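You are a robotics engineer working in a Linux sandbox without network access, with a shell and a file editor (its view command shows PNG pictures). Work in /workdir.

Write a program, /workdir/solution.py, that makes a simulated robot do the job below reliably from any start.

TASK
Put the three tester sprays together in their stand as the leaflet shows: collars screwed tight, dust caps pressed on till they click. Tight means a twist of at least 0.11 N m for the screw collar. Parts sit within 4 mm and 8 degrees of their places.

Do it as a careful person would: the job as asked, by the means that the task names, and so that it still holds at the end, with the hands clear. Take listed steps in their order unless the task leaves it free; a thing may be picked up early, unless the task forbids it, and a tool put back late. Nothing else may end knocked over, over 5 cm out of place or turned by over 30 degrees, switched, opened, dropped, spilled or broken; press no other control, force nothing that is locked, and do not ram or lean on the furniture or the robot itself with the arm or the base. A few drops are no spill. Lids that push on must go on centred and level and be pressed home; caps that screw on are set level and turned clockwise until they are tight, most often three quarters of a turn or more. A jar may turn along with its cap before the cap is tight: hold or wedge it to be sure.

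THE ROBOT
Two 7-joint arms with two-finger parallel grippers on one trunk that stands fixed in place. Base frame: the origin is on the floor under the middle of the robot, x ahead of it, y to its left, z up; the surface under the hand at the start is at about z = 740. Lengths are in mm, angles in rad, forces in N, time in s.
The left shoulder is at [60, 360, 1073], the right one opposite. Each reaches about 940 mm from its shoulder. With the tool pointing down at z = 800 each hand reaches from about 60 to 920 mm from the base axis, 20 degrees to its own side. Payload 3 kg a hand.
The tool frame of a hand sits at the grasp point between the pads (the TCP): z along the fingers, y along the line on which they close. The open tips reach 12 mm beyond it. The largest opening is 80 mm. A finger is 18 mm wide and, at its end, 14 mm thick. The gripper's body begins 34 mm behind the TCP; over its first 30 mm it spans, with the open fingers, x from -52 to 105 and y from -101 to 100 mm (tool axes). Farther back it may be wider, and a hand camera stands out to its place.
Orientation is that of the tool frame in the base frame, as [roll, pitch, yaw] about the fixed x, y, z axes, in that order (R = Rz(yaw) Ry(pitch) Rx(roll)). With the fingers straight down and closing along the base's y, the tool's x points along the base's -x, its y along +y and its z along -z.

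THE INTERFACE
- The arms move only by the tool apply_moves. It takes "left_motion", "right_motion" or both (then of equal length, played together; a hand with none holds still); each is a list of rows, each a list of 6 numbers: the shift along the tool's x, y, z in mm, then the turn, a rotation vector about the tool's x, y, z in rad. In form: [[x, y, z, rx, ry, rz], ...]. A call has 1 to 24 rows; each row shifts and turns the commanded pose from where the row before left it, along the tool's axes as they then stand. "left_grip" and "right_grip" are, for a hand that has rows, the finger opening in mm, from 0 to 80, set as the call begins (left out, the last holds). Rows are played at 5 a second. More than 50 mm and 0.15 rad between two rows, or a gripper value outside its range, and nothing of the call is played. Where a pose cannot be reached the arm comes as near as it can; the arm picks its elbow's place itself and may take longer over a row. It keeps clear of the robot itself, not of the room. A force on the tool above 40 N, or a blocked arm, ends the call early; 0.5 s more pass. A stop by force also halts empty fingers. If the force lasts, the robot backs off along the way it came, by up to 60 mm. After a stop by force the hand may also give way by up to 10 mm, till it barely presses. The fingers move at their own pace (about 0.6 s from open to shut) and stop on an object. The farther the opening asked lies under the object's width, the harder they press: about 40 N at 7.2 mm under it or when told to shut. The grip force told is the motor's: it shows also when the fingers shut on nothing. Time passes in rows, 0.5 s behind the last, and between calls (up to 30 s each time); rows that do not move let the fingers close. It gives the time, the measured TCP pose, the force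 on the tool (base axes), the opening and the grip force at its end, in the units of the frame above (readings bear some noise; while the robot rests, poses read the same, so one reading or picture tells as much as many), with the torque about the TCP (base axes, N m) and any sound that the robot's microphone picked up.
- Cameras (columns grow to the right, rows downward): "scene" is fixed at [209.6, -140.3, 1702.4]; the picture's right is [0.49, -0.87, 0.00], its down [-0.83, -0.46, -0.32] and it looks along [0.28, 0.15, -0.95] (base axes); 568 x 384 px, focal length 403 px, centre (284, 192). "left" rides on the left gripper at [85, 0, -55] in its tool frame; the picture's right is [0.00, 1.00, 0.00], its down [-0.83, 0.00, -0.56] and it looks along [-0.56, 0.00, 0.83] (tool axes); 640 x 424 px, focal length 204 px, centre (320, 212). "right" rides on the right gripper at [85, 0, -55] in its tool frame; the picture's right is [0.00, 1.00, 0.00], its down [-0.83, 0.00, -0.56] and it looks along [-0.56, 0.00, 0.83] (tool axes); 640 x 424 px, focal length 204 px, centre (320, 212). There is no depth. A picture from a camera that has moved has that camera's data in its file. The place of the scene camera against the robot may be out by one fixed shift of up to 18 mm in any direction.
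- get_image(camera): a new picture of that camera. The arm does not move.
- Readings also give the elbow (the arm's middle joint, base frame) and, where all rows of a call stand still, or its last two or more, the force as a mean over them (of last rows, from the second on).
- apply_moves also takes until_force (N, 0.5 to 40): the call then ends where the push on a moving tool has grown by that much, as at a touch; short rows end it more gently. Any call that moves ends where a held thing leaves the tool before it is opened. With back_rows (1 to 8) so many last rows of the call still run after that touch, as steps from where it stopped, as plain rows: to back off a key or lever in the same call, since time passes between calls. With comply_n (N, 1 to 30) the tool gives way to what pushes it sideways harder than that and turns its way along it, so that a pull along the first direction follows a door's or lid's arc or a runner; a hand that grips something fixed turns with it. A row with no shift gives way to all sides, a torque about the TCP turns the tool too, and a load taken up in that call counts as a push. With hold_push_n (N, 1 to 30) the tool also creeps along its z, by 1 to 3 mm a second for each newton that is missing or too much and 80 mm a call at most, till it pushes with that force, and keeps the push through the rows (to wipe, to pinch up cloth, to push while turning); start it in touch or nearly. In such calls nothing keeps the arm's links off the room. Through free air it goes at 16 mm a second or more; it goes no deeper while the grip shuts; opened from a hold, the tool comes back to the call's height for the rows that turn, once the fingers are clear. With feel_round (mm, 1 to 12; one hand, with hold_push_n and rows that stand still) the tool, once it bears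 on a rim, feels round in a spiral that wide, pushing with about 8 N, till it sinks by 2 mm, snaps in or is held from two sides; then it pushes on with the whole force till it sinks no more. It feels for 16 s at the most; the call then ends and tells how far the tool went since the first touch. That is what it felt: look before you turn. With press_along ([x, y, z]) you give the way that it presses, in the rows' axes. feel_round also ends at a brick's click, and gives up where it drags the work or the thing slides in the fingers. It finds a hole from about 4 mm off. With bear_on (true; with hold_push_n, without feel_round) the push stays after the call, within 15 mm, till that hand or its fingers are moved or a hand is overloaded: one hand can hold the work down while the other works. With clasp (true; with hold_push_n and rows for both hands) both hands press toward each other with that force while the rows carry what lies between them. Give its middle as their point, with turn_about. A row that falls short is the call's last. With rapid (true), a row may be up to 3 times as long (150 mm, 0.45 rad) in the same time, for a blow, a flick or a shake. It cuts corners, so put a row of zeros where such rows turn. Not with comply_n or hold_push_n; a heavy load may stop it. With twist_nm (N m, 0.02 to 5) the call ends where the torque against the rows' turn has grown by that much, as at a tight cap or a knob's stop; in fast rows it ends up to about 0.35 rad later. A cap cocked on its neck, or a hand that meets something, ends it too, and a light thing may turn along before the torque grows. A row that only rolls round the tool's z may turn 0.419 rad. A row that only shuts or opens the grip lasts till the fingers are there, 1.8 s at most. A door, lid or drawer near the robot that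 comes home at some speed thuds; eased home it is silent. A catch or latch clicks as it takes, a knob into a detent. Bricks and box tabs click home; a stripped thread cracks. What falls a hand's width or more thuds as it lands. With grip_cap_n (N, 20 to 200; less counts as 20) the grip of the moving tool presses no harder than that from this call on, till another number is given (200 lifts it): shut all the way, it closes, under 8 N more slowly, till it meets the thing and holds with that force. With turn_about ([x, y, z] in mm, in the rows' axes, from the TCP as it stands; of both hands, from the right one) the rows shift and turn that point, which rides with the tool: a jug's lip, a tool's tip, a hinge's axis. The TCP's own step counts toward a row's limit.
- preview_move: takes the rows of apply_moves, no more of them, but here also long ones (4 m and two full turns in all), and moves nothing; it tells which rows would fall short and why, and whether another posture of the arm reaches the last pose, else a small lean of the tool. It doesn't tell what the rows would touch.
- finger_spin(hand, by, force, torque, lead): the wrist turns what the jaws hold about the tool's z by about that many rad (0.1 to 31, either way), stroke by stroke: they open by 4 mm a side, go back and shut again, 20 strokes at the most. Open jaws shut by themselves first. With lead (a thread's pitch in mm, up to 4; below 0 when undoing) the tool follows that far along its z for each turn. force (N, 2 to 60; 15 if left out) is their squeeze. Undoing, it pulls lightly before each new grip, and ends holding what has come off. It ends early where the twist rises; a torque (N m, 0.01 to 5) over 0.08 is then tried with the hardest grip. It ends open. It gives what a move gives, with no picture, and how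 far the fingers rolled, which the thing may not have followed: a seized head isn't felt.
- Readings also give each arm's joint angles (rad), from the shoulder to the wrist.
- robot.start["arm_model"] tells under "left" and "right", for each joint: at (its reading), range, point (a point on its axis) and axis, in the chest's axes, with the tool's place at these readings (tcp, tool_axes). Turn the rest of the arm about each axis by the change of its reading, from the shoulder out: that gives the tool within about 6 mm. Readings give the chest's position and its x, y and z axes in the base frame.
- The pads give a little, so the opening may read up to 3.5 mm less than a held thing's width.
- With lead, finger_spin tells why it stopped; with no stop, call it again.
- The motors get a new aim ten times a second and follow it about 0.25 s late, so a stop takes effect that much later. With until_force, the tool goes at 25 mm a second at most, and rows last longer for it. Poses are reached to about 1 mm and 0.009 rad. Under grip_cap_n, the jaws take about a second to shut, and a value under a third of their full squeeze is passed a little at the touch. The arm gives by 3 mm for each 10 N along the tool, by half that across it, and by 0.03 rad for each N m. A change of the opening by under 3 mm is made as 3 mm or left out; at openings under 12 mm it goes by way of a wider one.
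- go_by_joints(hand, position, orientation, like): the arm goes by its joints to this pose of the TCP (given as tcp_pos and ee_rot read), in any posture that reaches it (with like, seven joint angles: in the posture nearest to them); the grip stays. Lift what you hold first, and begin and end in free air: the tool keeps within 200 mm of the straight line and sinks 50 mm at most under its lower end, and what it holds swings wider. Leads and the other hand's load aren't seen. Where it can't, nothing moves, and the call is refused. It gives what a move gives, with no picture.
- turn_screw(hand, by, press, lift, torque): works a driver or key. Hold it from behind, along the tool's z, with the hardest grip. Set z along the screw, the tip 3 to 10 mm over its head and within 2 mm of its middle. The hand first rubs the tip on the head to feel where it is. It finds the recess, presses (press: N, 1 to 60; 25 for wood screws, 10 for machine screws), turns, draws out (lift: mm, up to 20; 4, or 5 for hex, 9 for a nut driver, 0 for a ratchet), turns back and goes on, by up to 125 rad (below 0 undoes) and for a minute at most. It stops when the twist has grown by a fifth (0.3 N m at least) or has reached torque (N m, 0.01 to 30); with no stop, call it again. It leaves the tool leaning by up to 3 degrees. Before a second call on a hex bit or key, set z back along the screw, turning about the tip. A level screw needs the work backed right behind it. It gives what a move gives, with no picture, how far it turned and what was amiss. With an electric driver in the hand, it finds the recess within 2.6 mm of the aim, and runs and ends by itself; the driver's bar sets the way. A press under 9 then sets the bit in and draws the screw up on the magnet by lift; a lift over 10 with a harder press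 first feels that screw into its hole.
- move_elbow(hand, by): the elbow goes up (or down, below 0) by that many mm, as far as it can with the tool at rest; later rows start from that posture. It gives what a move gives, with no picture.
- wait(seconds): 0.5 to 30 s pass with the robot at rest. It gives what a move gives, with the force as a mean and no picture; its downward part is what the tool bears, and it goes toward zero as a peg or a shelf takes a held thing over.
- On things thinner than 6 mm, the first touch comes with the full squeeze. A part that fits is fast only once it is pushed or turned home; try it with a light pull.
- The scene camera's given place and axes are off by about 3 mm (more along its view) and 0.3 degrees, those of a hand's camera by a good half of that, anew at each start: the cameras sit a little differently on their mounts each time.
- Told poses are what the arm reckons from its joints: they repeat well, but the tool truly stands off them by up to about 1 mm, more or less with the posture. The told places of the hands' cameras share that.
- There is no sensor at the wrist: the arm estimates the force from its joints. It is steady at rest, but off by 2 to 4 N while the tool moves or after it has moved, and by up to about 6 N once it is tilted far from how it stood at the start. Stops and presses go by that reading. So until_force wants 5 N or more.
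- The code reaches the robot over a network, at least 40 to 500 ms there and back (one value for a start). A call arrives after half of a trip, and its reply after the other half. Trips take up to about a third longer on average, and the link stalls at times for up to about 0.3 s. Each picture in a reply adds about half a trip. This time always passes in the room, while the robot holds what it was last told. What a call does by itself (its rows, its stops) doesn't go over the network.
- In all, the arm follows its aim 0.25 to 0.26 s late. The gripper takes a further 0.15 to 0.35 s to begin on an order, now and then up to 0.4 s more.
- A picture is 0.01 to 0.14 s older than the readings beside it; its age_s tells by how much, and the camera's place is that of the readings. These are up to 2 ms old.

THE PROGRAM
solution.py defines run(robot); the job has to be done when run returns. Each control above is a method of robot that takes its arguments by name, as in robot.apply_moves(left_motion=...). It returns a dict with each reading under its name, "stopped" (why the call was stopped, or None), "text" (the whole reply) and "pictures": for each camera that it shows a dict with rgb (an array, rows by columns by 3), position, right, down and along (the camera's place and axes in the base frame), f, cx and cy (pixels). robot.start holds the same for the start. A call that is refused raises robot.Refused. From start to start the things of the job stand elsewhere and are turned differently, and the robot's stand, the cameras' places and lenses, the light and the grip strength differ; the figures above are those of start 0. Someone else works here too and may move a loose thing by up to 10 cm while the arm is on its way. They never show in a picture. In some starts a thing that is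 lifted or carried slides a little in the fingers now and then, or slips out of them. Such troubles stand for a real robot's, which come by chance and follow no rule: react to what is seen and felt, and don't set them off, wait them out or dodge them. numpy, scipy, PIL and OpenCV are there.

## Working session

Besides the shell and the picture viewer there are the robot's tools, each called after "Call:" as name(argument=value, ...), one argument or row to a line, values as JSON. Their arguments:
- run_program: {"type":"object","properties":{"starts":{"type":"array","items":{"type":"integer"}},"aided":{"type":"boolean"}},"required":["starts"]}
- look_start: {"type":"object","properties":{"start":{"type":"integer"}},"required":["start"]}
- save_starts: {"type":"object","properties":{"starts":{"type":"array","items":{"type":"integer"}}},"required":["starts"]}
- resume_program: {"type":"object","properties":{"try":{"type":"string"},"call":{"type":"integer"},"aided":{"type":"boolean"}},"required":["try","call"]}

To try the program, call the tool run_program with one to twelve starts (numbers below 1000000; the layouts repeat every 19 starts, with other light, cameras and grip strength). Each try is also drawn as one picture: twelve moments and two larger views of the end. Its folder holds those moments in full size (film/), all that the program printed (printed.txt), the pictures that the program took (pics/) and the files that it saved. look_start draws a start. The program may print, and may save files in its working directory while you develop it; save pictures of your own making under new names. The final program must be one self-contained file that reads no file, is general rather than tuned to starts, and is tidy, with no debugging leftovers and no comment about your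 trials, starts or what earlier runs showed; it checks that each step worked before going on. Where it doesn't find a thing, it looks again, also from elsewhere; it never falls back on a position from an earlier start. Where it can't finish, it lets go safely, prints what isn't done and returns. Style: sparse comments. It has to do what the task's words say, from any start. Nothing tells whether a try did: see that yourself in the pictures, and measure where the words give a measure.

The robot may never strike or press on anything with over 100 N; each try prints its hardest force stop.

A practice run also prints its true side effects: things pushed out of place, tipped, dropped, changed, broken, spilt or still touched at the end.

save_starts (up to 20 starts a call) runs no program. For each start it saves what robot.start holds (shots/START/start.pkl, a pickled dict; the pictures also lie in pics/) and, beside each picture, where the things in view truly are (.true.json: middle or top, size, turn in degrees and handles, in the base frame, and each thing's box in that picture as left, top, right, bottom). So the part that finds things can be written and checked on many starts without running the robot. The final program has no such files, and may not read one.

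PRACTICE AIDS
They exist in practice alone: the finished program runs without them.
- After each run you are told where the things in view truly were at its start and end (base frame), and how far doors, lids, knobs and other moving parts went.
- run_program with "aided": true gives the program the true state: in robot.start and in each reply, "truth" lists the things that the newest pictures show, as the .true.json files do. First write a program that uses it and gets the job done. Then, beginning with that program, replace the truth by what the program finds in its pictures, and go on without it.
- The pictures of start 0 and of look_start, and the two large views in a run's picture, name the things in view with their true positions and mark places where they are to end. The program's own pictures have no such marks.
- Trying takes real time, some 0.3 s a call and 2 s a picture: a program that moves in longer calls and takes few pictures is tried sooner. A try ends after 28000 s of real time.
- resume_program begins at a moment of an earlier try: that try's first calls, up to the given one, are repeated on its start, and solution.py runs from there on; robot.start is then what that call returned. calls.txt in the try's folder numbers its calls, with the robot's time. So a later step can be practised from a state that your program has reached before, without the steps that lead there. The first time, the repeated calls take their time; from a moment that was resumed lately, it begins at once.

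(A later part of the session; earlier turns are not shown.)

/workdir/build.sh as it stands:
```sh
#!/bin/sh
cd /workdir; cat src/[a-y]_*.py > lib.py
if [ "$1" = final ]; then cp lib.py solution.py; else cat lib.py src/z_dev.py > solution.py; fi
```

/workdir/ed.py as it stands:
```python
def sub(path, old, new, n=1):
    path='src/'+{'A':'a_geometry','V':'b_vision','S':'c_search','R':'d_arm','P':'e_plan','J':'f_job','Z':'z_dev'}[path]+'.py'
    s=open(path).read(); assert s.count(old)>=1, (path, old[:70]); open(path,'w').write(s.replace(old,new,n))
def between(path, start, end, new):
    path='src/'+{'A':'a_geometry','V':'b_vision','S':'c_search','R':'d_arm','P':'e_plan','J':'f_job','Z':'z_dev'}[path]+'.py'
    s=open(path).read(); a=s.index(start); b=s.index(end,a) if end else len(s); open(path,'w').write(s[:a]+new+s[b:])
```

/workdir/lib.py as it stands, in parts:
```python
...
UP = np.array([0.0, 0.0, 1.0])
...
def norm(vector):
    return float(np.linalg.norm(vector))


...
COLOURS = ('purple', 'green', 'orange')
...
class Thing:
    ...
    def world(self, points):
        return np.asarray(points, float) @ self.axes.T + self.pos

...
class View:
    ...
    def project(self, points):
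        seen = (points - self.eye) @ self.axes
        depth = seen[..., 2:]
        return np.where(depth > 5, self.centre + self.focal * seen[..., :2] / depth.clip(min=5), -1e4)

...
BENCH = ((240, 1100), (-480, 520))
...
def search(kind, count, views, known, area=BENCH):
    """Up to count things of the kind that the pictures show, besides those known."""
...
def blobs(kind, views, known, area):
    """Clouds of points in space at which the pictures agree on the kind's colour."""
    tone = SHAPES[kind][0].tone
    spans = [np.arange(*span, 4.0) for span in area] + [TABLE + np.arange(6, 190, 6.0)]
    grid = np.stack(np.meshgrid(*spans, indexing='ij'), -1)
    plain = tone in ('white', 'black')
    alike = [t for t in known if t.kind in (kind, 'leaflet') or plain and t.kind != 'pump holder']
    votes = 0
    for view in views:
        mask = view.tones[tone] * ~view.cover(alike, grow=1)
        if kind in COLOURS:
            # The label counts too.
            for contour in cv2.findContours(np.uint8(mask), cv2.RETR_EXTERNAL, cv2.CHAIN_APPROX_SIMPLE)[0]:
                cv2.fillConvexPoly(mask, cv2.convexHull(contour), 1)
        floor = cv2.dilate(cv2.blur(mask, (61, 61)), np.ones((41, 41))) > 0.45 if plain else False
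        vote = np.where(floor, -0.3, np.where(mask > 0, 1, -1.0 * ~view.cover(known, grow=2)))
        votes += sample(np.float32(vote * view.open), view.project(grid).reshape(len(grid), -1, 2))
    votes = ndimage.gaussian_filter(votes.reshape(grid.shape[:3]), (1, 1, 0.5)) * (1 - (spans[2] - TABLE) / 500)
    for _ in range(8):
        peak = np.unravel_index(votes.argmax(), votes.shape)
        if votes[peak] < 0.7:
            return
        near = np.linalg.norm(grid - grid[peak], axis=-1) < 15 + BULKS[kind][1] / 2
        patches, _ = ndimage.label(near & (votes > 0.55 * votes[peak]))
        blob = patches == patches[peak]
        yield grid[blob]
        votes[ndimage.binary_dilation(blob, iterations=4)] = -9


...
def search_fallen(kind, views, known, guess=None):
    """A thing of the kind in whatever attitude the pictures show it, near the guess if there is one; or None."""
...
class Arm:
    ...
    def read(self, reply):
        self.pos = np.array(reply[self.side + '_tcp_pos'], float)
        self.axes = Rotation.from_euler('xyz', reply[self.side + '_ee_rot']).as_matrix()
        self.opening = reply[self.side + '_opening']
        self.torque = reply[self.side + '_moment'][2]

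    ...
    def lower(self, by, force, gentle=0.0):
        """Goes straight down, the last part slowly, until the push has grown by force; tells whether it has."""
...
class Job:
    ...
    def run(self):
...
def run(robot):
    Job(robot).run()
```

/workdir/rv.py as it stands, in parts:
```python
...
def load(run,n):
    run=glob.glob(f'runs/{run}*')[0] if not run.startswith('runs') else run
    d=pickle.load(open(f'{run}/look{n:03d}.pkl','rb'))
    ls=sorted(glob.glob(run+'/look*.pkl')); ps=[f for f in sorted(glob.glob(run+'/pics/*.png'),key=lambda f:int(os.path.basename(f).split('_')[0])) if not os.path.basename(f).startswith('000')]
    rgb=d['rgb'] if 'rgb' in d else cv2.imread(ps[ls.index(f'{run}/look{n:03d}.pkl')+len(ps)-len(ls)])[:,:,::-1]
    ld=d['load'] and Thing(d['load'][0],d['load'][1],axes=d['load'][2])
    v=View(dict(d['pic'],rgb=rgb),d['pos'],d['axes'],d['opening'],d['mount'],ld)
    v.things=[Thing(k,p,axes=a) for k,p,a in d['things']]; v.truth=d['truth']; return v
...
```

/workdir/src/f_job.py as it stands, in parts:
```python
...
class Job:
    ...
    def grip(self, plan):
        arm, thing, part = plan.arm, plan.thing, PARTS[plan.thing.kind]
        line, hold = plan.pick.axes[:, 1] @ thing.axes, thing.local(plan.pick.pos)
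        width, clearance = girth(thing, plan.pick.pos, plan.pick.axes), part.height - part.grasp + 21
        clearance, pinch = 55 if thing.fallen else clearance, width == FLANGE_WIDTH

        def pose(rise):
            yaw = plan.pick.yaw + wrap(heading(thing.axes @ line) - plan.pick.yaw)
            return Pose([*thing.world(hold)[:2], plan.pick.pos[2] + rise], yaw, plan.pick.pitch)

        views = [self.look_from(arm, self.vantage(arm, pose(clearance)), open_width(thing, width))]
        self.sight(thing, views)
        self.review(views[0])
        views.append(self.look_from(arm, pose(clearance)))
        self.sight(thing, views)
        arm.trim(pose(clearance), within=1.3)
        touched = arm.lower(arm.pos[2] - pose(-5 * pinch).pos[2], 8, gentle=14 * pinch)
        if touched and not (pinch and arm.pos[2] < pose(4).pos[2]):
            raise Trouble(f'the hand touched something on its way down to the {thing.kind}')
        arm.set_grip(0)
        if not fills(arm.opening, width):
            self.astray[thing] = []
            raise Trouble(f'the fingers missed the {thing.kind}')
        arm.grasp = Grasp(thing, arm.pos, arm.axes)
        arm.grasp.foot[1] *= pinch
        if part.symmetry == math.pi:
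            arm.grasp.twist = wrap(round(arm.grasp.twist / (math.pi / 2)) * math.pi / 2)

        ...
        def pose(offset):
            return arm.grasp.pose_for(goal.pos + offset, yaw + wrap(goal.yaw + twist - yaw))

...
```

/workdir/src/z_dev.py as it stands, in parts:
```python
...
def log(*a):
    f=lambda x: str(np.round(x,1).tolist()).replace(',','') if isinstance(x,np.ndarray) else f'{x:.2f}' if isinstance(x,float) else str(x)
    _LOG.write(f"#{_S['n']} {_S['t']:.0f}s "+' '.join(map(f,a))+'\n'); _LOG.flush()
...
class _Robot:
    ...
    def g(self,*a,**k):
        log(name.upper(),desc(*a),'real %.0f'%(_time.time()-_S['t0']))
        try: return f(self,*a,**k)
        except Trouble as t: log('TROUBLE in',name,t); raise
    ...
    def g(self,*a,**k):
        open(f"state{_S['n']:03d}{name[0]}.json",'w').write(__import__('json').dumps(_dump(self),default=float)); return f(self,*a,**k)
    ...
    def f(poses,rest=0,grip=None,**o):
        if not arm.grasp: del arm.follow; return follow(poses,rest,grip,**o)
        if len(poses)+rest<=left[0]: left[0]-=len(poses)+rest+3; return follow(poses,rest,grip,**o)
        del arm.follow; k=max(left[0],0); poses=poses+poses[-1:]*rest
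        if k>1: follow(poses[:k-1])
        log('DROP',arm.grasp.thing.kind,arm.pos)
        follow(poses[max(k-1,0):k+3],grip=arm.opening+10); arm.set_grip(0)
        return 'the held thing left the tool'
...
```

```bash
cd /workdir && for s in 94 95 96; do echo == $s; sed -n '/EXP/,$p' runs/049_start$s/log.txt | grep -E "EXP|PICK|TROUB|'grip': 0.0|TOUCH|left the|Error|heard" | cut -c1-160; done
```

```text
== 94
#43 96s EXP 109 (0,) False [482.0 -80.1 742.1] 0.09
#43 96s EXP 109 (20, -20) True [482.0 -80.1 742.1] 0.09
#43 96s PICK pump right cost 19 at [482. -80. 742.] yaw 18 pitch -20 to [ 482. -184.  742.] spot real 145
#48 110s     r 14 {'until_force': 8} [522.1 -183.5 768.0] yaw -2.838 F [-0.2 -0.2 0.8] Mz 0.05 op 15.90 stopped in row 14 (right hand): TOUCH
#49 112s     r 1 {'grip': 0.0} [521.2 -182.7 768.5] yaw -2.838 F [-0.9 0.8 2.0] Mz 0.00 op 1.00 
#53 122s     r 21 {'until_force': 6} [533.3 -87.7 770.3] yaw -0.473 F [0.5 -0.5 0.2] Mz -0.04 op 1.00 stopped in row 11 (right hand): TOUCH
#55 125s EXP done
#59 131s EXP off [2.1 -2.1 -1.0]
#59 131s EXP 25 (0, 10, -10) False [486.5 -187.4 740.7] 0.08
#59 131s EXP 109 (28, -28) True [486.5 -187.4 740.7] 0.08
#59 131s PICK pump left cost 11 at [ 487. -187.  741.] yaw -27 pitch -28 to [367. 308. 743.] spot real 188
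#67 150s     l 14 {'until_force': 8} [545.2 -94.4 766.8] yaw 2.667 F [0.6 0.9 0.4] Mz 0.26 op 16.40 stopped in row 14 (left hand): TOUCH
#68 151s     l 1 {'grip': 0.0} [545.8 -94.4 767.5] yaw 2.667 F [1.6 1.8 2.4] Mz 0.14 op 0.80 
#71 160s     l 21 {'until_force': 6} [413.8 407.4 772.3] yaw 2.665 F [0.7 1.4 3.4] Mz 0.06 op 1.00 stopped in row 11 (left hand): TOUCH
#73 162s EXP done
#77 170s EXP off [-0.3 0.6 -1.6]
#77 170s EXP 45 (-50, -40) True [362.8 310.9 740.2] 0.09
#77 170s PICK pump left cost 15 at [363. 311. 740.] yaw 63 pitch -40 to [ 483. -185.  751.] spot real 223
#83 182s     l 1 {'grip': 0.0} [384.1 351.6 756.9] yaw -2.047 F [2.7 -0.2 -0.7] Mz -0.06 op 2.90 
#86 191s     l 21 {'until_force': 6} [505.1 -144.0 762.2] yaw -2.046 F [2.8 -2.2 0.8] Mz -0.10 op 2.90 stopped in row 12 (left hand): TOUCH
#88 193s EXP done
#93 206s EXP off [-1.2 -1.9 -1.2]
#93 206s EXP 109 (-40, -50) False [482.9 -187.1 740.7] 0.08
#93 206s EXP 109 (0, 10, -10) True [482.9 -187.1 740.7] 0.08
#93 206s PICK pump left cost 7 at [ 483. -187.  741.] yaw -27 pitch 0 to [ 484. -185.  742.] spot real 262
#100 224s     l 14 {'until_force': 8} [534.2 -90.5 769.9] yaw 2.665 F [1.2 -1.3 1.8] Mz -0.03 op 15.90 stopped in row 14 (left hand): TOUCH
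#101 226s     l 1 {'grip': 0.0} [534.1 -90.6 770.0] yaw 2.665 F [1.5 -1.0 2.2] Mz 0.09 op 1.00 
#103 229s     l 21 {'until_force': 6} [533.8 -90.3 770.0] yaw 2.665 F [1.1 -0.5 1.9] Mz 0.04 op 0.80 stopped in row 11 (left hand): TOUCH
#105 232s EXP done
#110 245s EXP off [-2.5 -3.3 -1.1]
== 95
== 96
#44 104s EXP 109 (0,) True [566.1 169.9 742.8] 0.08
#44 104s PICK pump right cost 6 at [566. 170. 743.] yaw 41 pitch 0 to [549.  75. 742.] spot real 159
#51 130s     r 14 {'until_force': 8} [494.1 253.1 770.2] yaw -2.424 F [-1.0 -0.4 -0.5] Mz -0.08 op 15.90 stopped in row 14 (right hand): TOUCH
#52 132s     r 1 {'grip': 0.0} [494.3 253.0 770.4] yaw -2.424 F [-0.4 -0.8 -0.1] Mz -0.11 op 0.90 
#55 139s     r 21 {'until_force': 6} [556.1 184.7 770.4] yaw 3.073 F [-1.1 1.6 -1.2] Mz 0.04 op 0.90 stopped in row 12 (right hand): TOUCH
#57 142s EXP done
#62 154s EXP off [-0.7 -1.0 -0.2]
#62 154s EXP 109 (20, -20) True [548.3 74.2 741.6] 0.08
#62 154s PICK pump right cost 8 at [548.  74. 742.] yaw -4 pitch 20 to [546.  75. 742.] spot real 208
#70 175s     r 1 {'grip': 0.0} [548.2 185.6 769.4] yaw 3.073 F [-4.3 0.7 1.6] Mz 0.03 op 0.90 stopped in row 1 (right hand): the force on the tool passed its li
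#73 181s     r 21 {'until_force': 6} [557.7 183.1 774.1] yaw 3.077 F [-1.6 1.7 -0.2] Mz 0.14 op 2.10 stopped in row 10 (right hand): TOUCH
#75 184s EXP done
#80 196s EXP off [0.3 -0.4 0.1]
#80 196s EXP 25 (0, 10, -10) False [552.3 74.6 742.2] 0.08
#80 196s EXP 109 (28, -28) True [552.3 74.6 742.2] 0.08
#80 196s PICK pump left cost 8 at [552.  75. 742.] yaw -2 pitch 28 to [548.  75. 743.] spot real 244
#86 210s     l 14 {'until_force': 8} [548.1 183.8 767.4] yaw 3.094 F [-1.9 0.7 0.3] Mz -0.04 op 16.50 stopped in row 14 (left hand): TOUCH
#87 211s     l 1 {'grip': 0.0} [548.1 183.8 767.9] yaw 3.094 F [-1.4 0.8 1.7] Mz -0.05 op 0.90 
#90 218s     l 21 {'until_force': 6} [556.8 182.7 770.5] yaw 3.096 F [-0.9 0.2 1.1] Mz 0.05 op 0.90 stopped in row 11 (left hand): TOUCH
#92 221s EXP done
#96 228s EXP off [1.4 -2.9 -0.6]
#96 228s EXP 45 (-50, -40) False [552.9 72.1 741.3] 0.08
#96 228s EXP 109 (-40, -50) True [552.9 72.1 741.3] 0.08
#96 228s PICK pump left cost 17 at [553.  72. 741.] yaw -183 pitch -40 to [501. 270. 744.] spot real 282
#103 240s     l 1 {'grip': 0.0} [546.6 180.8 819.9] yaw -0.044 F [-0.3 0.4 2.1] Mz -0.11 op 0.00 
#103 240s TROUBLE in pick the fingers missed the pump
#103 240s EXP trouble the fingers missed the pump
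#125 292s EXP 109 (0, 10, -10) True [552.6 72.0 742.4] 0.08
#125 292s PICK pump left cost 5 at [553.  72. 742.] yaw -3 pitch 0 to [551.  75. 742.] spot real 373
#130 308s     l 14 {'until_force': 8} [557.6 181.1 769.9] yaw 3.093 F [-0.5 1.4 2.2] Mz 0.08 op 16.20 stopped in row 14 (left hand): TOUCH
#131 310s     l 1 {'grip': 0.0} [557.4 180.6 770.1] yaw 3.093 F [0.5 4.0 2.8] Mz 0.02 op 0.90 
#134 315s     l 21 {'until_force': 6} [555.5 184.0 770.1] yaw 3.091 F [-0.9 -0.3 0.6] Mz 0.17 op 0.90 stopped in row 11 (left hand): TOUCH
#136 318s EXP done
#140 325s EXP off [-0.3 -1.2 -0.2]
```

```bash
cd /workdir && grep -E "^#(6[6-9]|70|71|10[0-3]) " runs/049_start96/log.txt | cut -c1-330; echo; grep -E "FALLEN|TROUB|Trouble|SURVEY" runs/049_start95/log.txt | cut -c1-200; ls runs/049_start95/pics/*.png | tail -13 | tr '\n' ' '
```

```text
#67 168s   locate pump 2 True n 348 sh 0.75 0.54 d [-0.2 -0.9] 0.0 at [547.8 74.4 742.2] TRUE[0.7 0.0 -0.0] dyaw -2.4 tilt 85
#69 174s     r 14 {'until_force': 8} [548.2 184.1 768.3] yaw 3.072 F [-3.1 -0.1 4.6] Mz 0.13 op 15.90 
#70 175s     r 1 {'grip': 0.0} [548.2 185.6 769.4] yaw 3.073 F [-4.3 0.7 1.6] Mz 0.03 op 0.90 stopped in row 1 (right hand): the force on the tool passed its limit at 40 N (the readings are from after the stop); the commanded pose is now the measured one
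#71 176s PLACE pump real 225
#71 176s SET_DOWN  real 225
#100 237s   locate pump 2 True n 406 sh 0.99 1.00 d [0.5 -0.6] 0.2 at [553.4 71.8 739.7] TRUE[-0.5 0.5 2.5] dyaw -76.5 tilt 85
#102 239s     l 14 {'until_force': 8} [546.6 180.8 819.9] yaw -0.044 F [-0.7 0.5 2.1] Mz -0.09 op 15.90 
#103 240s     l 1 {'grip': 0.0} [546.6 180.8 819.9] yaw -0.044 F [-0.3 0.4 2.1] Mz -0.11 op 0.00 
#103 240s TROUBLE in pick the fingers missed the pump
#103 240s EXP trouble the fingers missed the pump
#103 240s WITHDRAW  real 297
#103 240s WITHDRAW  real 297

#0 0s SURVEY  real 0
#26 64s SURVEY  real 86
#39 87s   FALLEN pump 6 NONE
#52 120s   FALLEN pump 12 NONE
#52 120s TROUBLE in survey a pump was not found
    raise Trouble(f'a {kind} was not found')
<run_path>.Trouble: a pump was not found
runs/049_start95/pics/023_left.png runs/049_start95/pics/036_left.png runs/049_start95/pics/039_left.png runs/049_start95/pics/041_left.png runs/049_start95/pics/045_right.png runs/049_start95/pics/048_right.png runs/049_start95/pics/050_right.png runs/049_start95/pics/053_right.png runs/049_start95/pics/055_right.png runs/049_start95/pics/058_right.png runs/049_start95/pics/062_left.png runs/049_start95/pics/064_left.png runs/049_start95/pics/066_left.png 
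```

```bash
cd /workdir && python3 - <<'E'
import cv2,numpy as np
fs=['045_right','048_right','050_right','053_right']
ims=[cv2.imread(f'runs/049_start95/pics/{f}.png') for f in fs]
cv2.imwrite('v/a.png',np.vstack([np.hstack(ims[:2]),np.hstack(ims[2:4])]))
E
cat rv.py; sed -n 1,75p src/b_vision.py; ls runs/049_start95/*.pkl runs/049_start95/state* | xargs -n1 basename | tr '\n' ' '
```

```text
from tv import *
import sys,os
def load(run,n):
    run=glob.glob(f'runs/{run}*')[0] if not run.startswith('runs') else run
    d=pickle.load(open(f'{run}/look{n:03d}.pkl','rb'))
    ls=sorted(glob.glob(run+'/look*.pkl')); ps=[f for f in sorted(glob.glob(run+'/pics/*.png'),key=lambda f:int(os.path.basename(f).split('_')[0])) if not os.path.basename(f).startswith('000')]
    rgb=d['rgb'] if 'rgb' in d else cv2.imread(ps[ls.index(f'{run}/look{n:03d}.pkl')+len(ps)-len(ls)])[:,:,::-1]
    ld=d['load'] and Thing(d['load'][0],d['load'][1],axes=d['load'][2])
    v=View(dict(d['pic'],rgb=rgb),d['pos'],d['axes'],d['opening'],d['mount'],ld)
    v.things=[Thing(k,p,axes=a) for k,p,a in d['things']]; v.truth=d['truth']; return v
def draw(v,near=70,sc=3,r=(90,100),at=None,marks=True):
    c=v.hand.world([0,0,25]) if at is None else at
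    T=[t for t in v.things if norm((t.pos-v.hand.pos)[:2])<near]+([v.load] if v.load else [])
    im=overlay(v,[],sc,around(v,c,r),rot=False); x0,y0=around(v,c,r)[:2]
    for t in T*marks:
        ol=v.outline(t,v.things)
        for tone,pts,n in ol:
            for q in v.project(t.world(pts)): cv2.circle(im,tuple(np.round(((q-[x0,y0])*sc-.5)*8).astype(int)),7,(0,0,255),-1,cv2.LINE_AA,3)
        for q in v.edges(t,ol,2.5)[2]: cv2.circle(im,tuple(np.round(((q-[x0,y0])*sc-.5)*8).astype(int)),7,(0,255,255),-1,cv2.LINE_AA,3)
    return im[::-1,::-1]
if __name__=='__main__':
    grid([draw(load(sys.argv[1],int(n))) for n in sys.argv[2:]],3)


# ---------------------------------------------------------------- pictures

CONTRAST = {'purple': (0, -1, 1), 'green': (-0.7, 1, -0.3), 'orange': (1, 0, -1), 'teal': (-1, 0.5, 0.5),
            'yellow': (0.4, 0.6, -1), 'black': (-0.5, -0.3, -0.2), 'white': (0.2, 0.2, 0.6),
            'wood': (0.2, 0.7, -1), 'mouth': (-0.4, -0.4, -0.2)}


def tones_of(rgb):
    """Colour masks, after a white balance on the grey palm at the picture's foot and then on the table."""
    red, green, blue = np.moveaxis(np.log(cv2.GaussianBlur(rgb, (0, 0), 0.6) + 6), -1, 0)
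    a, b, light = red - green, green - blue, rgb.max(-1)
    a -= np.median(a[-15:]) + 0.02
    b -= np.median(b[-15:])
    brown, level = (abs(a - 0.25) < 0.1) & (abs(b - a) < 0.1), 110.0
    if brown.sum() > 8000:
        a -= np.median(a[brown]) - 0.24
        b -= np.median(b[brown]) - 0.25
        level = np.median(light[brown])
    teal = (a < -0.33) & (abs(b + 0.05) < 0.17)
    black = ((light < 0.3 * level) | (light < 0.75 * level) & (abs(a + 0.02) < 0.13) & (abs(b) < 0.16)) & ~teal
    tones = {'purple': (a > 0.05) & (b < -0.25) & (light > 0.2 * level), 'green': (a < -0.22) & (b > 0.15),
             'orange': (a > 0.31) & (b > 0.5), 'yellow': (a > -0.05) & (a < 0.3) & (b > 0.4 + a),
             'teal': teal, 'black': black, 'table': (a > 0.11) & (a < 0.42) & (abs(b - a) < 0.11) & ~black,
             'wood': (a > 0.08) & (a < 0.5) & (b > a + 0.1) & (b < a + 0.5),
             'mouth': light < 0.6 * cv2.dilate(light, np.ones((9, 9))),
             'white': (abs(a + 0.01) < 0.09) & (abs(b - 0.03) < 0.15) & (light > 0.8 * level)}
    return {name: mask.astype(np.float32) for name, mask in tones.items()}


def sample(image, pixels):
    pixels = np.clip(pixels - 0.5, -9, 9999).astype(np.float32)
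    return cv2.remap(image, pixels, None, cv2.INTER_LINEAR, borderValue=0)


def camera_frame(picture):
    return np.array(picture['position'], float), np.array([picture[k] for k in ('right', 'down', 'along')], float).T


class View:
    """A hand camera's picture; mount is that camera's correction (shift and turn, tool axes)."""

    def __init__(self, picture, pos, axes, opening, mount, load=None):
        self.rgb = np.asarray(picture['rgb'], np.float32)
        self.tones = tones_of(self.rgb)
        self.focal, self.centre = picture['f'], np.array([picture['cx'], picture['cy']], float)
        self.told_eye, self.told_axes = camera_frame(picture)
        self.hand = Thing('hand', pos, solids=hand_shape(opening), axes=axes)
        self.opening = opening
        self.remount(mount)
        self.carry(load)

    def carry(self, load):
        self.load, self.carried = load, [self.hand, load] if load else [self.hand]
        self.open = np.float32(~self.cover(self.carried, grow=3))

    def remount(self, mount):
        self.eye = self.told_eye + self.hand.axes @ mount[:3]
        self.axes = turn(self.hand.axes @ mount[3:]) @ self.told_axes

    def project(self, points):
        seen = (points - self.eye) @ self.axes
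        depth = seen[..., 2:]
        return np.where(depth > 5, self.centre + self.focal * seen[..., :2] / depth.clip(min=5), -1e4)

    def cover(self, things, grow=0, tone=None):
        mask = np.zeros(self.rgb.shape[:2], np.uint8)
        for thing in things:
            for solid in thing.solids:
                if tone is None or solid.tone == tone:
                    seen = (thing.world(solid.points) - self.eye) @ self.axes
                    if seen[:, 2].max() > 10:
                        pixels = self.centre - 0.5 + self.focal * seen[:, :2] / seen[:, 2:].clip(min=10)
                        hull = cv2.convexHull(np.round(pixels * 8).astype(np.int32))
look003.pkl look005.pkl look007.pkl look010.pkl look012.pkl look014.pkl look016.pkl look018.pkl look028.pkl look030.pkl look032.pkl look035.pkl look037.pkl look039.pkl look041.pkl look043.pkl look045.pkl look048.pkl look050.pkl look052.pkl ls: cannot access 'runs/049_start95/state*': No such file or directory
```

View /workdir/v/a.png

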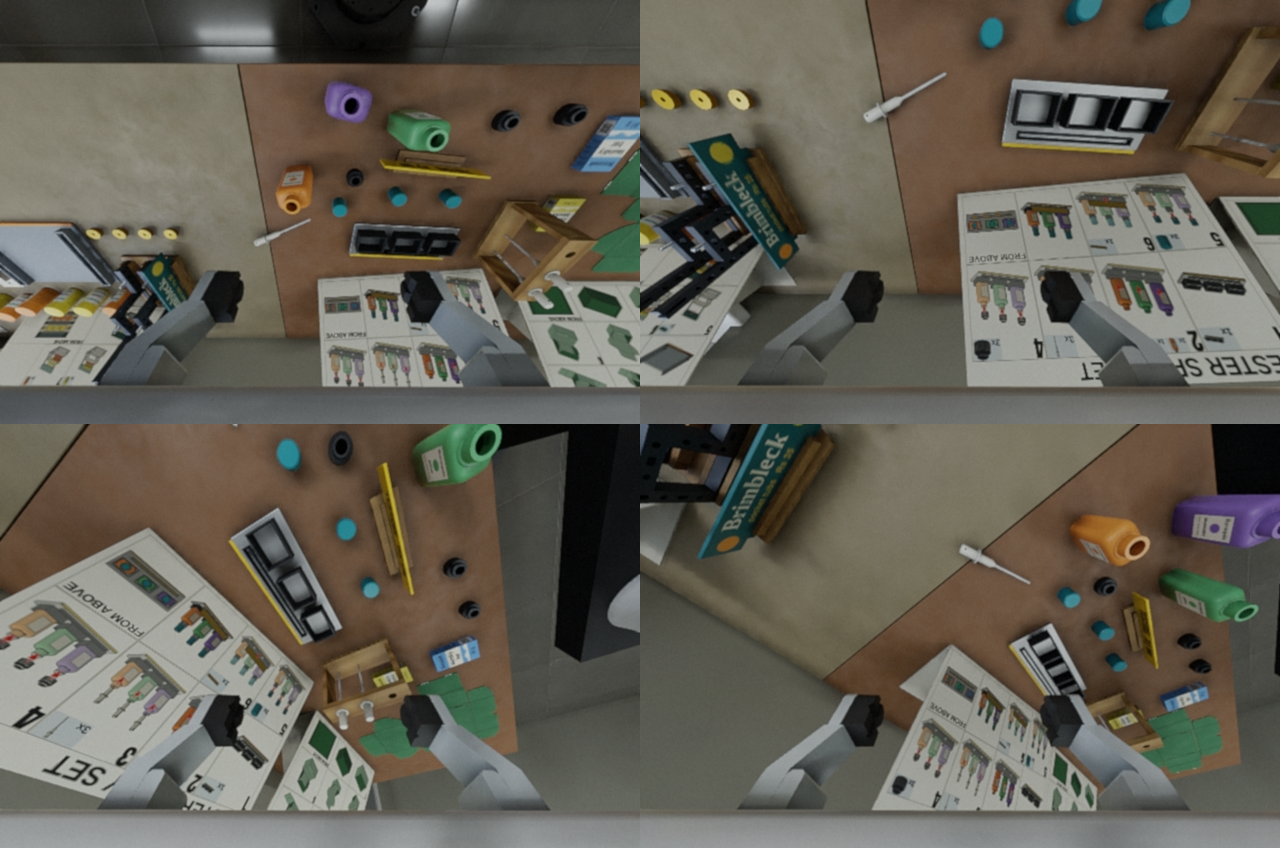

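```bash
cd /workdir && ./build.sh >/dev/null; cat > t24.py <<'E'
from rv import *
import lib
vs=[load('049_start95',n) for n in (28,30,32,35,37,39,41,43,45,48,50,52)]
known=[t for t in vs[-1].things if not(t.kind=='pump' and t.pos[2]<745)]
print([(t.kind,t.pos.round().tolist()) for t in vs[-1].things if t.kind=='pump'])
P=np.array([625,-290,750.])
for V in (vs[:6],vs):
    print([b.mean(0).round().tolist() for b in blobs('pump',V,known,BENCH)],BENCH)
ims=[]
for v in vs:
    x,y=v.project(P).astype(int)
    if 0<x<640 and 0<y<424:
        pad=lambda a:cv2.copyMakeBorder(a,60,60,60,60,0)[y:y+120,x:x+120]
        ims.append(np.vstack([pad(v.rgb[...,::-1].astype(np.uint8)),pad(cv2.cvtColor(np.uint8(v.tones['white']*255),8))]))
cv2.imwrite('v/a.png',cv2.resize(np.hstack(ims),None,fx=1.3,fy=1.3))
E
OMP_NUM_THREADS=1 python3 t24.py
```

```text
[('pump', [615.0, -210.0, 740.0]), ('pump', [601.0, 233.0, 754.0]), ('pump', [649.0, 232.0, 754.0])]
[[551.0, 313.0, 759.0], [412.0, 314.0, 760.0], [530.0, 284.0, 790.0], [1056.0, 343.0, 834.0], [963.0, 318.0, 873.0], [398.0, 280.0, 794.0], [545.0, 251.0, 809.0], [874.0, 298.0, 905.0]] ((240, 1100), (-480, 520))
[[551.0, 317.0, 758.0], [412.0, 315.0, 759.0], [406.0, 283.0, 787.0], [551.0, 264.0, 790.0], [1065.0, 360.0, 831.0], [533.0, 288.0, 785.0], [1005.0, 329.0, 860.0]] ((240, 1100), (-480, 520))
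```

View /workdir/v/a.png

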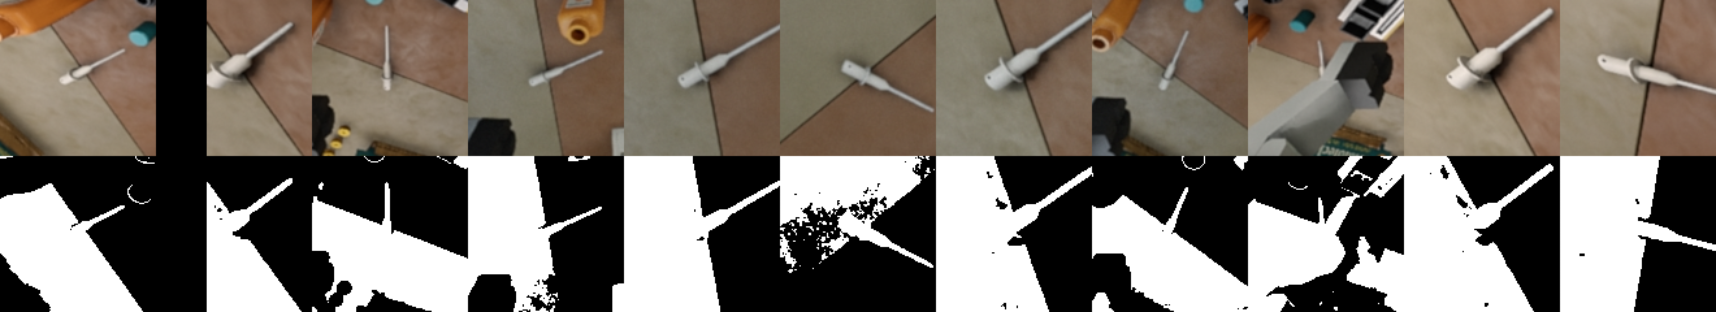

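```bash
cd /workdir && sed -n 75,235p src/b_vision.py; ls t2*.py; head -30 t22.py
```

```text
                        hull = cv2.convexHull(np.round(pixels * 8).astype(np.int32))
                        cv2.fillConvexPoly(mask, hull, 1, shift=3)
        if grow:
            mask = cv2.dilate(mask, cv2.getStructuringElement(cv2.MORPH_ELLIPSE, (2 * grow + 1,) * 2))
        return mask > 0

    def outline(self, thing, others):
        """Points of the thing's silhouette that should show, with their outward normals in the picture."""
        pieces = [(t, s) for t in dict.fromkeys([thing, *self.carried, *others]) for s in t.solids]
        found = []
        for solid in thing.solids:
            pixels = self.project(thing.world(solid.points))
            if solid.tone is None or pixels.min() < -3000:
                continue
            hull = cv2.convexHull(pixels.astype(np.float32), returnPoints=False)[:, 0]
            closed = np.append(hull, hull[0])
            steps = np.diff(pixels[closed], axis=0)
            run = np.append(0, np.cumsum(np.linalg.norm(steps, axis=1)))
            marks = np.arange(0.5, run[-1], max(1.5, run[-1] / 120))
            side = np.searchsorted(run, marks) - 1
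            share = ((marks - run[side]) / np.diff(run)[side])[:, None]
            points = solid.points[closed[side]] * (1 - share) + solid.points[closed[side + 1]] * share
            normals = steps[side] @ [[0, -1], [1, 0]] / np.diff(run)[side, None]
            spots = thing.world(points)
            margin = normals @ self.axes[:, :2].T * ((spots - self.eye) @ self.axes[:, 2:] * 2.5 / self.focal)
            at = self.project(spots)
            shows = (at > 4).all(1) & (at < np.array(self.rgb.shape[1::-1]) - 4).all(1)
            rays = spots - self.eye
            rays /= np.linalg.norm(rays, axis=1)[:, None]
            for owner, other in pieces:
                way = owner.world(other.middle) - self.eye
                if other is solid and owner is thing or \
                        not (way @ way - (rays @ way) ** 2 < (other.radius + 5) ** 2).any():
                    continue
                eye, outside = owner.local(self.eye), owner.local(spots + margin)
                beyond = eye + (outside - eye) * (4 if other.tone == solid.tone else 0.96)
                shows &= ~other.cuts(eye, beyond)
                shows &= ~other.cuts(eye, eye + (owner.local(spots - margin) - eye) * 0.96)
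            if shows.any():
                found.append((solid.tone, points[shows], normals[shows]))
        return found

    def edges(self, thing, outline, reach):
        """Seeks an outline in the picture: points found, normals, where their edges lie, number sought."""
        steps = np.arange(-reach - 2, reach + 2.1, 0.5)
        matched, total = [(np.zeros((0, 3)), np.zeros((0, 2)), np.zeros((0, 2)))], 0
        for tone, points, normals in outline:
            start = self.project(thing.world(points))
            path = start[:, None] + steps[:, None] * normals[:, None]
            level = cv2.GaussianBlur(sample(self.rgb, path) @ np.float32(CONTRAST[tone]), (5, 1), 1.0)
            inside = sample(self.tones[tone], path)
            fall = level[:, 3:-5] - level[:, 5:-3]
            fits = np.maximum(inside[:, :-8], inside[:, 2:-6]) * (1.2 - inside[:, 8:])
            peak = (fall >= level[:, 2:-6] - level[:, 4:-4]) & (fall > level[:, 4:-4] - level[:, 6:-2])
            merit = fall * fits * peak * np.exp(-0.5 * (steps[4:-4] / reach) ** 2)
            best, rows = merit.argmax(1) + 4, np.arange(len(points))
            before, top, after = (level[rows, best + k - 1] - level[rows, best + k + 1] for k in (-1, 0, 1))
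            shift = steps[best] + 0.25 * (after - before) / np.maximum(2 * top - before - after, 1e-6)
            good = merit.max(1) > 2.5
            matched.append((points[good], normals[good], (start + shift[:, None] * normals)[good]))
            total += len(points)
        points, normals, pixels = (np.vstack(part) for part in zip(*matched))
        return points, normals, pixels, total

    def presence(self, thing, others):
        """How many of the thing's outline points should show, and the share of them with its colour inside."""
        depths = np.array([[[2.5]], [[5.0]]])
        votes = [sample(self.tones[tone], self.project(thing.world(points)) - depths * normals).max(0)
                 for tone, points, normals in self.outline(thing, others)]
        votes = np.concatenate(votes or [[]])
        return len(votes), votes.sum() / max(len(votes), 1)


# Outline points that match, their share of those that should, that share in the last picture alone,
# and a measure that ranks matches by both their extent and their closeness.
Match = collections.namedtuple('Match', 'points share latest merit')


def misfit(view, thing, edges):
    points, normals, pixels, _ = edges
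    return ((view.project(thing.world(points)) - pixels) * normals).sum(1)


def fit(thing, views, others, moves, reaches=(7, 4, 2.5, 2.5), about=(0, 0, 0), limit=np.inf):
    """Lays the thing's outline on the pictures.

    moves: rows of (shift, turn), each scaled to its likely size; limit: how many times that it may come to."""
    moves = np.array(moves, float)
    axes, pivot = thing.axes, thing.world(about)
    amounts = np.zeros(len(moves))

    def put(amounts):
        move = amounts @ moves
        thing.axes = turn(move[3:]) @ axes
        thing.pos = pivot + move[:3] - thing.axes @ about

    def residuals(amounts):
        put(amounts)
        return np.concatenate([misfit(v, thing, e) for v, e in zip(views, edges)] + [amounts * 0.7])

    for reach in reaches:
        edges = [view.edges(thing, view.outline(thing, others), reach) for view in views]
        amounts = least_squares(residuals, amounts, loss='soft_l1' if reach > 3 else 'cauchy', f_scale=0.7,
                                bounds=(-limit, limit), max_nfev=15).x
        put(amounts)
    errors = [abs(misfit(v, thing, e)) for v, e in zip(views, edges)]
    close, sought = [int((error < 1.2).sum()) for error in errors], max(1, sum(e[3] for e in edges))
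    merit = np.exp(-3 * np.concatenate(errors) ** 2).sum() ** 2 / sought
    return Match(sum(close), sum(close) / sought, (close[-1] + 4) / (edges[-1][3] + 4), merit)


def shifts(*vectors):
    return [np.r_[v, 0, 0, 0] for v in vectors]


def turns(*vectors):
    return [np.r_[0, 0, 0, v] for v in vectors]


SLIDE = shifts((20, 0, 0), (0, 20, 0))
SWIVEL = SLIDE + turns((0, 0, 0.4))
TUMBLE = SWIVEL + shifts(8 * UP) + turns((0.2, 0, 0), (0, 0.2, 0))


def sideways(view):
    """The moves that a single picture shows well."""
    return shifts(8 * view.hand.axes[:, 1], (1.5 if view.hand.axes[2, 2] < -0.5 else 0.2) * UP) + turns(0.05 * UP)


PAD_FACE = (9.0, 1.0, 9.27, -4.55, 10.05)


def calibrate(views):
    """Finds how a camera truly sits from the near faces of its hand's pads; None if they don't show."""
    x, inner, outer, back, tip = PAD_FACE
    likely = np.array([1.6] * 3 + [0.0023] * 3)

    def pad_outline(view):
        found = []
        for side in (-1, 1):
            corners = np.array([(x, side * (view.opening / 2 + y), z)
                                for y, z in ((outer, back), (outer, tip), (inner, tip))])
            pixels = view.project(view.hand.world(corners))
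            for a, b, count in ((0, 1, 14), (1, 2, 9)):
                normal = (pixels[b] - pixels[a]) @ [[0, -1], [1, 0]]
                normal *= np.sign(normal @ (pixels[1] - pixels.mean(0))) / norm(normal)
                points = corners[a] + np.linspace(0.2, 0.8, count)[:, None] * (corners[b] - corners[a])
                found.append(('black', points, np.tile(normal, (count, 1))))
        return found

    def residuals(amounts):
        for view in views:
            view.remount(amounts * likely)
        return np.concatenate([misfit(v, v.hand, e) for v, e in zip(views, edges)] + [amounts * 0.5])

    amounts = np.zeros(6)
    for reach in (10, 7, 4, 2.5, 2.5):
        edges = [view.edges(view.hand, pad_outline(view), reach) for view in views]
        amounts = least_squares(residuals, amounts, loss='soft_l1' if reach > 3 else 'cauchy', f_scale=0.5).x
        close = (abs(residuals(amounts)) < 0.8).sum() / sum(e[3] for e in edges)
    return amounts * likely if close > 0.6 else None
t2.py
t20.py
t21.py
t22.py
t23.py
t24.py
from rv import *
import json
tiles=[]
def test(view,tag):
    held=view.load; x,y,z=view.hand.axes.T
    moves=shifts(1.5*z)+shifts(0.5*x)+turns(0.015*y); T=[]
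    for slide in range(0,21,5):
        view.carry(held.copy(held.pos-slide*UP)); m=fit(view.load,[view],[],moves,about=view.load.local(view.hand.pos))
        T.append((m.merit*(1 if slide else 2.5),view.load))
        print('   ',tag,slide,[round(float(a),2) for a in m],((view.load.pos-held.pos)@view.hand.axes).round(1),'tilt %.1f'%math.degrees(math.asin(view.load.axes[:,2]@x)))
    view.carry(max(T,key=lambda t:t[0])[1]); view.things=[]
    tiles.append(draw(view,sc=3,r=(60,125)))
for s,ref,ns in ((84,42,(54,56)),(90,73,(93,95))):
    v0=load(f'046_start{s}',ref); d0=pickle.load(open(f'runs/046_start{s}/look{ref:03d}.pkl','rb'))
    eye0,ax0=camera_frame(d0['pic']); shift=(d0['pos']-eye0)@ax0; swing=ax0.T@d0['axes']
    g0=Grasp(v0.load,d0['pos'],d0['axes']); print(s,g0.foot)
    for n in ns:
        pic=json.load(open(f'runs/045_start{s}/pics/{n:03d}_right.json')); pic['rgb']=cv2.imread(f'runs/045_start{s}/pics/{n:03d}_right.png')[:,:,::-1]
        eye,ax=camera_frame(pic); pos,axes=eye+ax@shift,ax@swing; print(n,pos.round(1))
        test(View(pic,pos,axes,35.6,d0['mount'],g0.load_at(pos,axes)),n)
test(load('046_start90',73),'re73'); test(load('046_start90',75),'re75')
cv2.imwrite('v/a.png',np.hstack([t[:750,:360] for t in tiles[:4]]))
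print([t.shape for t in tiles])
```

```bash
cd /workdir && cat > t25.py <<'E'
# fallen-pump search on all recorded drops
from rv import *
import lib,re,multiprocessing as mp
def one(run):
    L=open(run+'/log.txt').read(); out=[]
    ns=sorted(int(f[-7:-4]) for f in glob.glob(run+'/look*.pkl'))
    if 'FINAL SURVEY' in L:
        n0=int(re.search(r'#(\d+) \S+ FINAL SURVEY',L).group(1)); V=[load(run,n) for n in [n for n in ns if n>n0][:6]]
        known=list(V[-1].things); res=[]
        for _ in range(2):
            t=search_fallen('pump',V,known)
            if t: known.append(t); res.append(t.world(69*UP))
        for m in re.finditer(r'AT pump (\[.*?\]) tilt (\d+)',L):
            c=np.array(eval(m.group(1))); out.append(f"t{m.group(2)}:{min([norm(c-r) for r in res],default=999):.0f}")
        for m in re.finditer(r'CLOSE pump (\[.*?\]) (\d+) (\d+)',L):
            c=np.array(eval(m.group(1))); g=[t for t in known if t.kind=='pump' and norm(t.world(69*UP)-c)<30]
            if g:
                t=search_fallen('pump',V+[load(run,int(m.group(k))) for k in (2,3)],[k for k in known if k is not g[0]],g[0]); out.append(f'c{norm(t.world(69*UP)-c):.1f}' if t else 'cNONE')
    else:
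        for m in list(re.finditer(r'#(\d+) \S+ +FALLEN pump (6|12) ',L))[:2]:
            V=[load(run,n) for n in [n for n in ns if n<=int(m.group(1))][-int(m.group(2)):]]
            tr=[np.array(t['centre']) for v in V for t in v.truth or [] if t['name']=='mist pump' and t['tilt']>20]
            P=[t for t in V[-1].things if t.kind=='pump']; gone=max(P,key=lambda t:abs(t.pos[2]-754)*(abs(t.pos[2]-760)>2))
            t=search_fallen('pump',V,[t for t in V[-1].things if t is not gone]); out.append('NONE' if not t else f'{min([norm(c-t.world(69*UP)) for c in tr],default=-1):.0f}')
    return run[5:]+' '+' '.join(out)
if __name__=='__main__':
    print('; '.join(mp.Pool(2).map(one,sorted(glob.glob('runs/021_start*'))+['runs/048_start94','runs/048_start95']+sorted(glob.glob('runs/049_start*')),1)))
E
export OMP_NUM_THREADS=1; time python3 t25.py; PYTHONPATH=. python3 - <<'E'
from ed import *
sub('S','''        if kind in COLOURS:
            # The label''','''        if tone == 'white':
            # Pale furniture is less bright.
            light = np.uint8(view.rgb.max(-1))
            mask *= light > 1.12 * cv2.medianBlur(light, 61)
        if kind in COLOURS:
            # The label''')
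E
./build.sh; time python3 t25.py
```

```text
021_start19 t90:1 t91:2 c0.7 c1.2; 021_start20 t85:3 t119:171 c2.3; 021_start21 t0:1 t85:23 c0.7; 021_start22 t0:2 t11:1 c1.6 c1.5; 021_start23 ; 021_start24 ; 021_start25 t0:4 t90:3 c96.7 c1.5; 021_start26 ; 021_start27 t90:1 t85:2 c0.9 c2.0; 021_start28 ; 021_start29 ; 021_start30 ; 048_start94 3 2; 048_start95 2 1; 049_start94 2; 049_start95 NONE NONE; 049_start96 1 1
021_start19 t90:1 t91:2 c0.7 c1.2; 021_start20 t85:3 t119:171 c2.3; 021_start21 t0:1 t85:23 c0.7; 021_start22 t0:2 t11:87 c1.5; 021_start23 ; 021_start24 ; 021_start25 t0:107 t90:3 c1.5; 021_start26 ; 021_start27 t90:1 t85:2 c0.9 c2.0; 021_start28 ; 021_start29 ; 021_start30 ; 048_start94 3 2; 048_start95 2 1; 049_start94 2; 049_start95 1 1; 049_start96 1 1
real	1m58.480s
user	3m47.890s
sys	0m4.137s

real	1m52.798s
user	3m37.742s
sys	0m3.785s
```

```bash
cd /workdir && export OMP_NUM_THREADS=1; PYTHONPATH=. python3 - <<'E'
from ed import *
sub('S','''        if tone == 'white':
            # Pale furniture is less bright.
            light = np.uint8(view.rgb.max(-1))
            mask *= light > 1.12 * cv2.medianBlur(light, 61)
''','')
sub('S','''        vote = np.where(floor,''','''        if tone == 'white':
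            # On pale furniture, white shows by being brighter.
            light = np.uint8(view.rgb.max(-1))
            floor &= mask * light < 1.12 * cv2.medianBlur(light, 61)
        vote = np.where(floor,''')
sub('J','''        touched = arm.lower(arm.pos[2] - pose(-5 * pinch).pos[2], 8, gentle=14 * pinch)
        if touched and not (pinch and arm.pos[2] < pose(4).pos[2]):
            raise''','''        if pinch:
            arm.lower(clearance + 9, 6, gentle=18)
        if arm.pos[2] > pose(4).pos[2] if pinch else arm.lower(arm.pos[2] - pose(0).pos[2], 8):
            raise''')
E
./build.sh; python3 t25.py; sed -n '/def grip(self, plan)/,/def pick/p' src/f_job.py
```

```text
021_start19 t90:1 t91:2 c0.7 c1.2; 021_start20 t85:3 t119:171 c2.3; 021_start21 t0:1 t85:23 c0.7; 021_start22 t0:2 t11:87 c1.6; 021_start23 ; 021_start24 ; 021_start25 t0:107 t90:3 c1.5; 021_start26 ; 021_start27 t90:1 t85:2 c0.9 c2.0; 021_start28 ; 021_start29 ; 021_start30 ; 048_start94 3 2; 048_start95 2 1; 049_start94 2; 049_start95 1 1; 049_start96 1 1
    def grip(self, plan):
        arm, thing, part = plan.arm, plan.thing, PARTS[plan.thing.kind]
        line, hold = plan.pick.axes[:, 1] @ thing.axes, thing.local(plan.pick.pos)
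        width, clearance = girth(thing, plan.pick.pos, plan.pick.axes), part.height - part.grasp + 21
        clearance, pinch = 55 if thing.fallen else clearance, width == FLANGE_WIDTH

        def pose(rise):
            yaw = plan.pick.yaw + wrap(heading(thing.axes @ line) - plan.pick.yaw)
            return Pose([*thing.world(hold)[:2], plan.pick.pos[2] + rise], yaw, plan.pick.pitch)

        views = [self.look_from(arm, self.vantage(arm, pose(clearance)), open_width(thing, width))]
        self.sight(thing, views)
        self.review(views[0])
        views.append(self.look_from(arm, pose(clearance)))
        self.sight(thing, views)
        arm.trim(pose(clearance), within=1.3)
        if pinch:
            arm.lower(clearance + 9, 6, gentle=18)
        if arm.pos[2] > pose(4).pos[2] if pinch else arm.lower(arm.pos[2] - pose(0).pos[2], 8):
            raise Trouble(f'the hand touched something on its way down to the {thing.kind}')
        arm.set_grip(0)
        if not fills(arm.opening, width):
            self.astray[thing] = []
            raise Trouble(f'the fingers missed the {thing.kind}')
        arm.grasp = Grasp(thing, arm.pos, arm.axes)
        arm.grasp.foot[1] *= pinch
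        if part.symmetry == math.pi:
            arm.grasp.twist = wrap(round(arm.grasp.twist / (math.pi / 2)) * math.pi / 2)

    def pick(self, plan):
```

```bash
cd /workdir && export OMP_NUM_THREADS=1; cat > t26.py <<'E'
from rv import *
import re
for run in ('runs/021_start22','runs/021_start25','runs/021_start20'):
    L=open(run+'/log.txt').read(); ns=sorted(int(f[-7:-4]) for f in glob.glob(run+'/look*.pkl'))
    n0=int(re.search(r'#(\d+) \S+ FINAL SURVEY',L).group(1)); V=[load(run,n) for n in [n for n in ns if n>n0][:6]]
    known=list(V[-1].things); print(re.findall(r'AT pump (\[.*?\]) tilt (\d+)',L))
    for _ in range(2):
        print([(b.mean(0).round().astype(int).tolist(),len(b)) for b in blobs('pump',V,known,BENCH)])
        t=search_fallen('pump',V,known); print(t and t.world(69*UP).round())
        if t: known.append(t)
E
python3 t26.py
```

```text
[('[712.0, 0.0, 829.0]', '0'), ('[716.0, -79.0, 864.0]', '11')]
[([563, 315, 759], 283), ([702, 315, 759], 176), ([648, -144, 789], 58), ([714, 0, 889], 15), ([1000, -467, 782], 112), ([934, -455, 890], 884), ([1029, -452, 831], 475), ([709, -449, 895], 446)]
[713.  -0. 828.]
[([563, 315, 759], 283), ([702, 315, 759], 176), ([648, -144, 789], 58), ([1000, -467, 782], 112), ([934, -455, 890], 884), ([1029, -452, 831], 475), ([709, -449, 895], 446), ([454, -301, 750], 42)]
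None
[('[510.0, 315.0, 823.0]', '0'), ('[530.0, 237.0, 752.0]', '90')]
[([511, 214, 752], 63), ([602, 412, 759], 178), ([525, 109, 801], 78), ([914, -460, 849], 987), ([1005, -455, 787], 506), ([463, 407, 757], 149), ([681, -470, 847], 115), ([799, -450, 897], 475)]
[530. 239. 750.]
[([602, 412, 759], 178), ([525, 109, 801], 78), ([914, -460, 849], 987), ([1005, -455, 787], 506), ([463, 407, 757], 149), ([681, -470, 847], 115), ([799, -450, 897], 475), ([940, -400, 817], 37)]
[ 914. -480.  872.]
[('[736.0, 105.0, 748.0]', '85'), ('[726.0, -64.0, 789.0]', '119')]
[([563, 260, 759], 250), ([703, 261, 757], 145), ([774, 100, 755], 141), ([821, -101, 788], 57), ([541, 236, 789], 8), ([986, -470, 839], 50), ([700, -460, 906], 185), ([884, -469, 905], 148)]
[736. 102. 748.]
[([563, 260, 759], 250), ([703, 261, 757], 145), ([821, -101, 788], 57), ([541, 236, 789], 8), ([986, -470, 839], 50), ([700, -460, 906], 185), ([884, -469, 905], 148), ([454, -356, 747], 18)]
None
```

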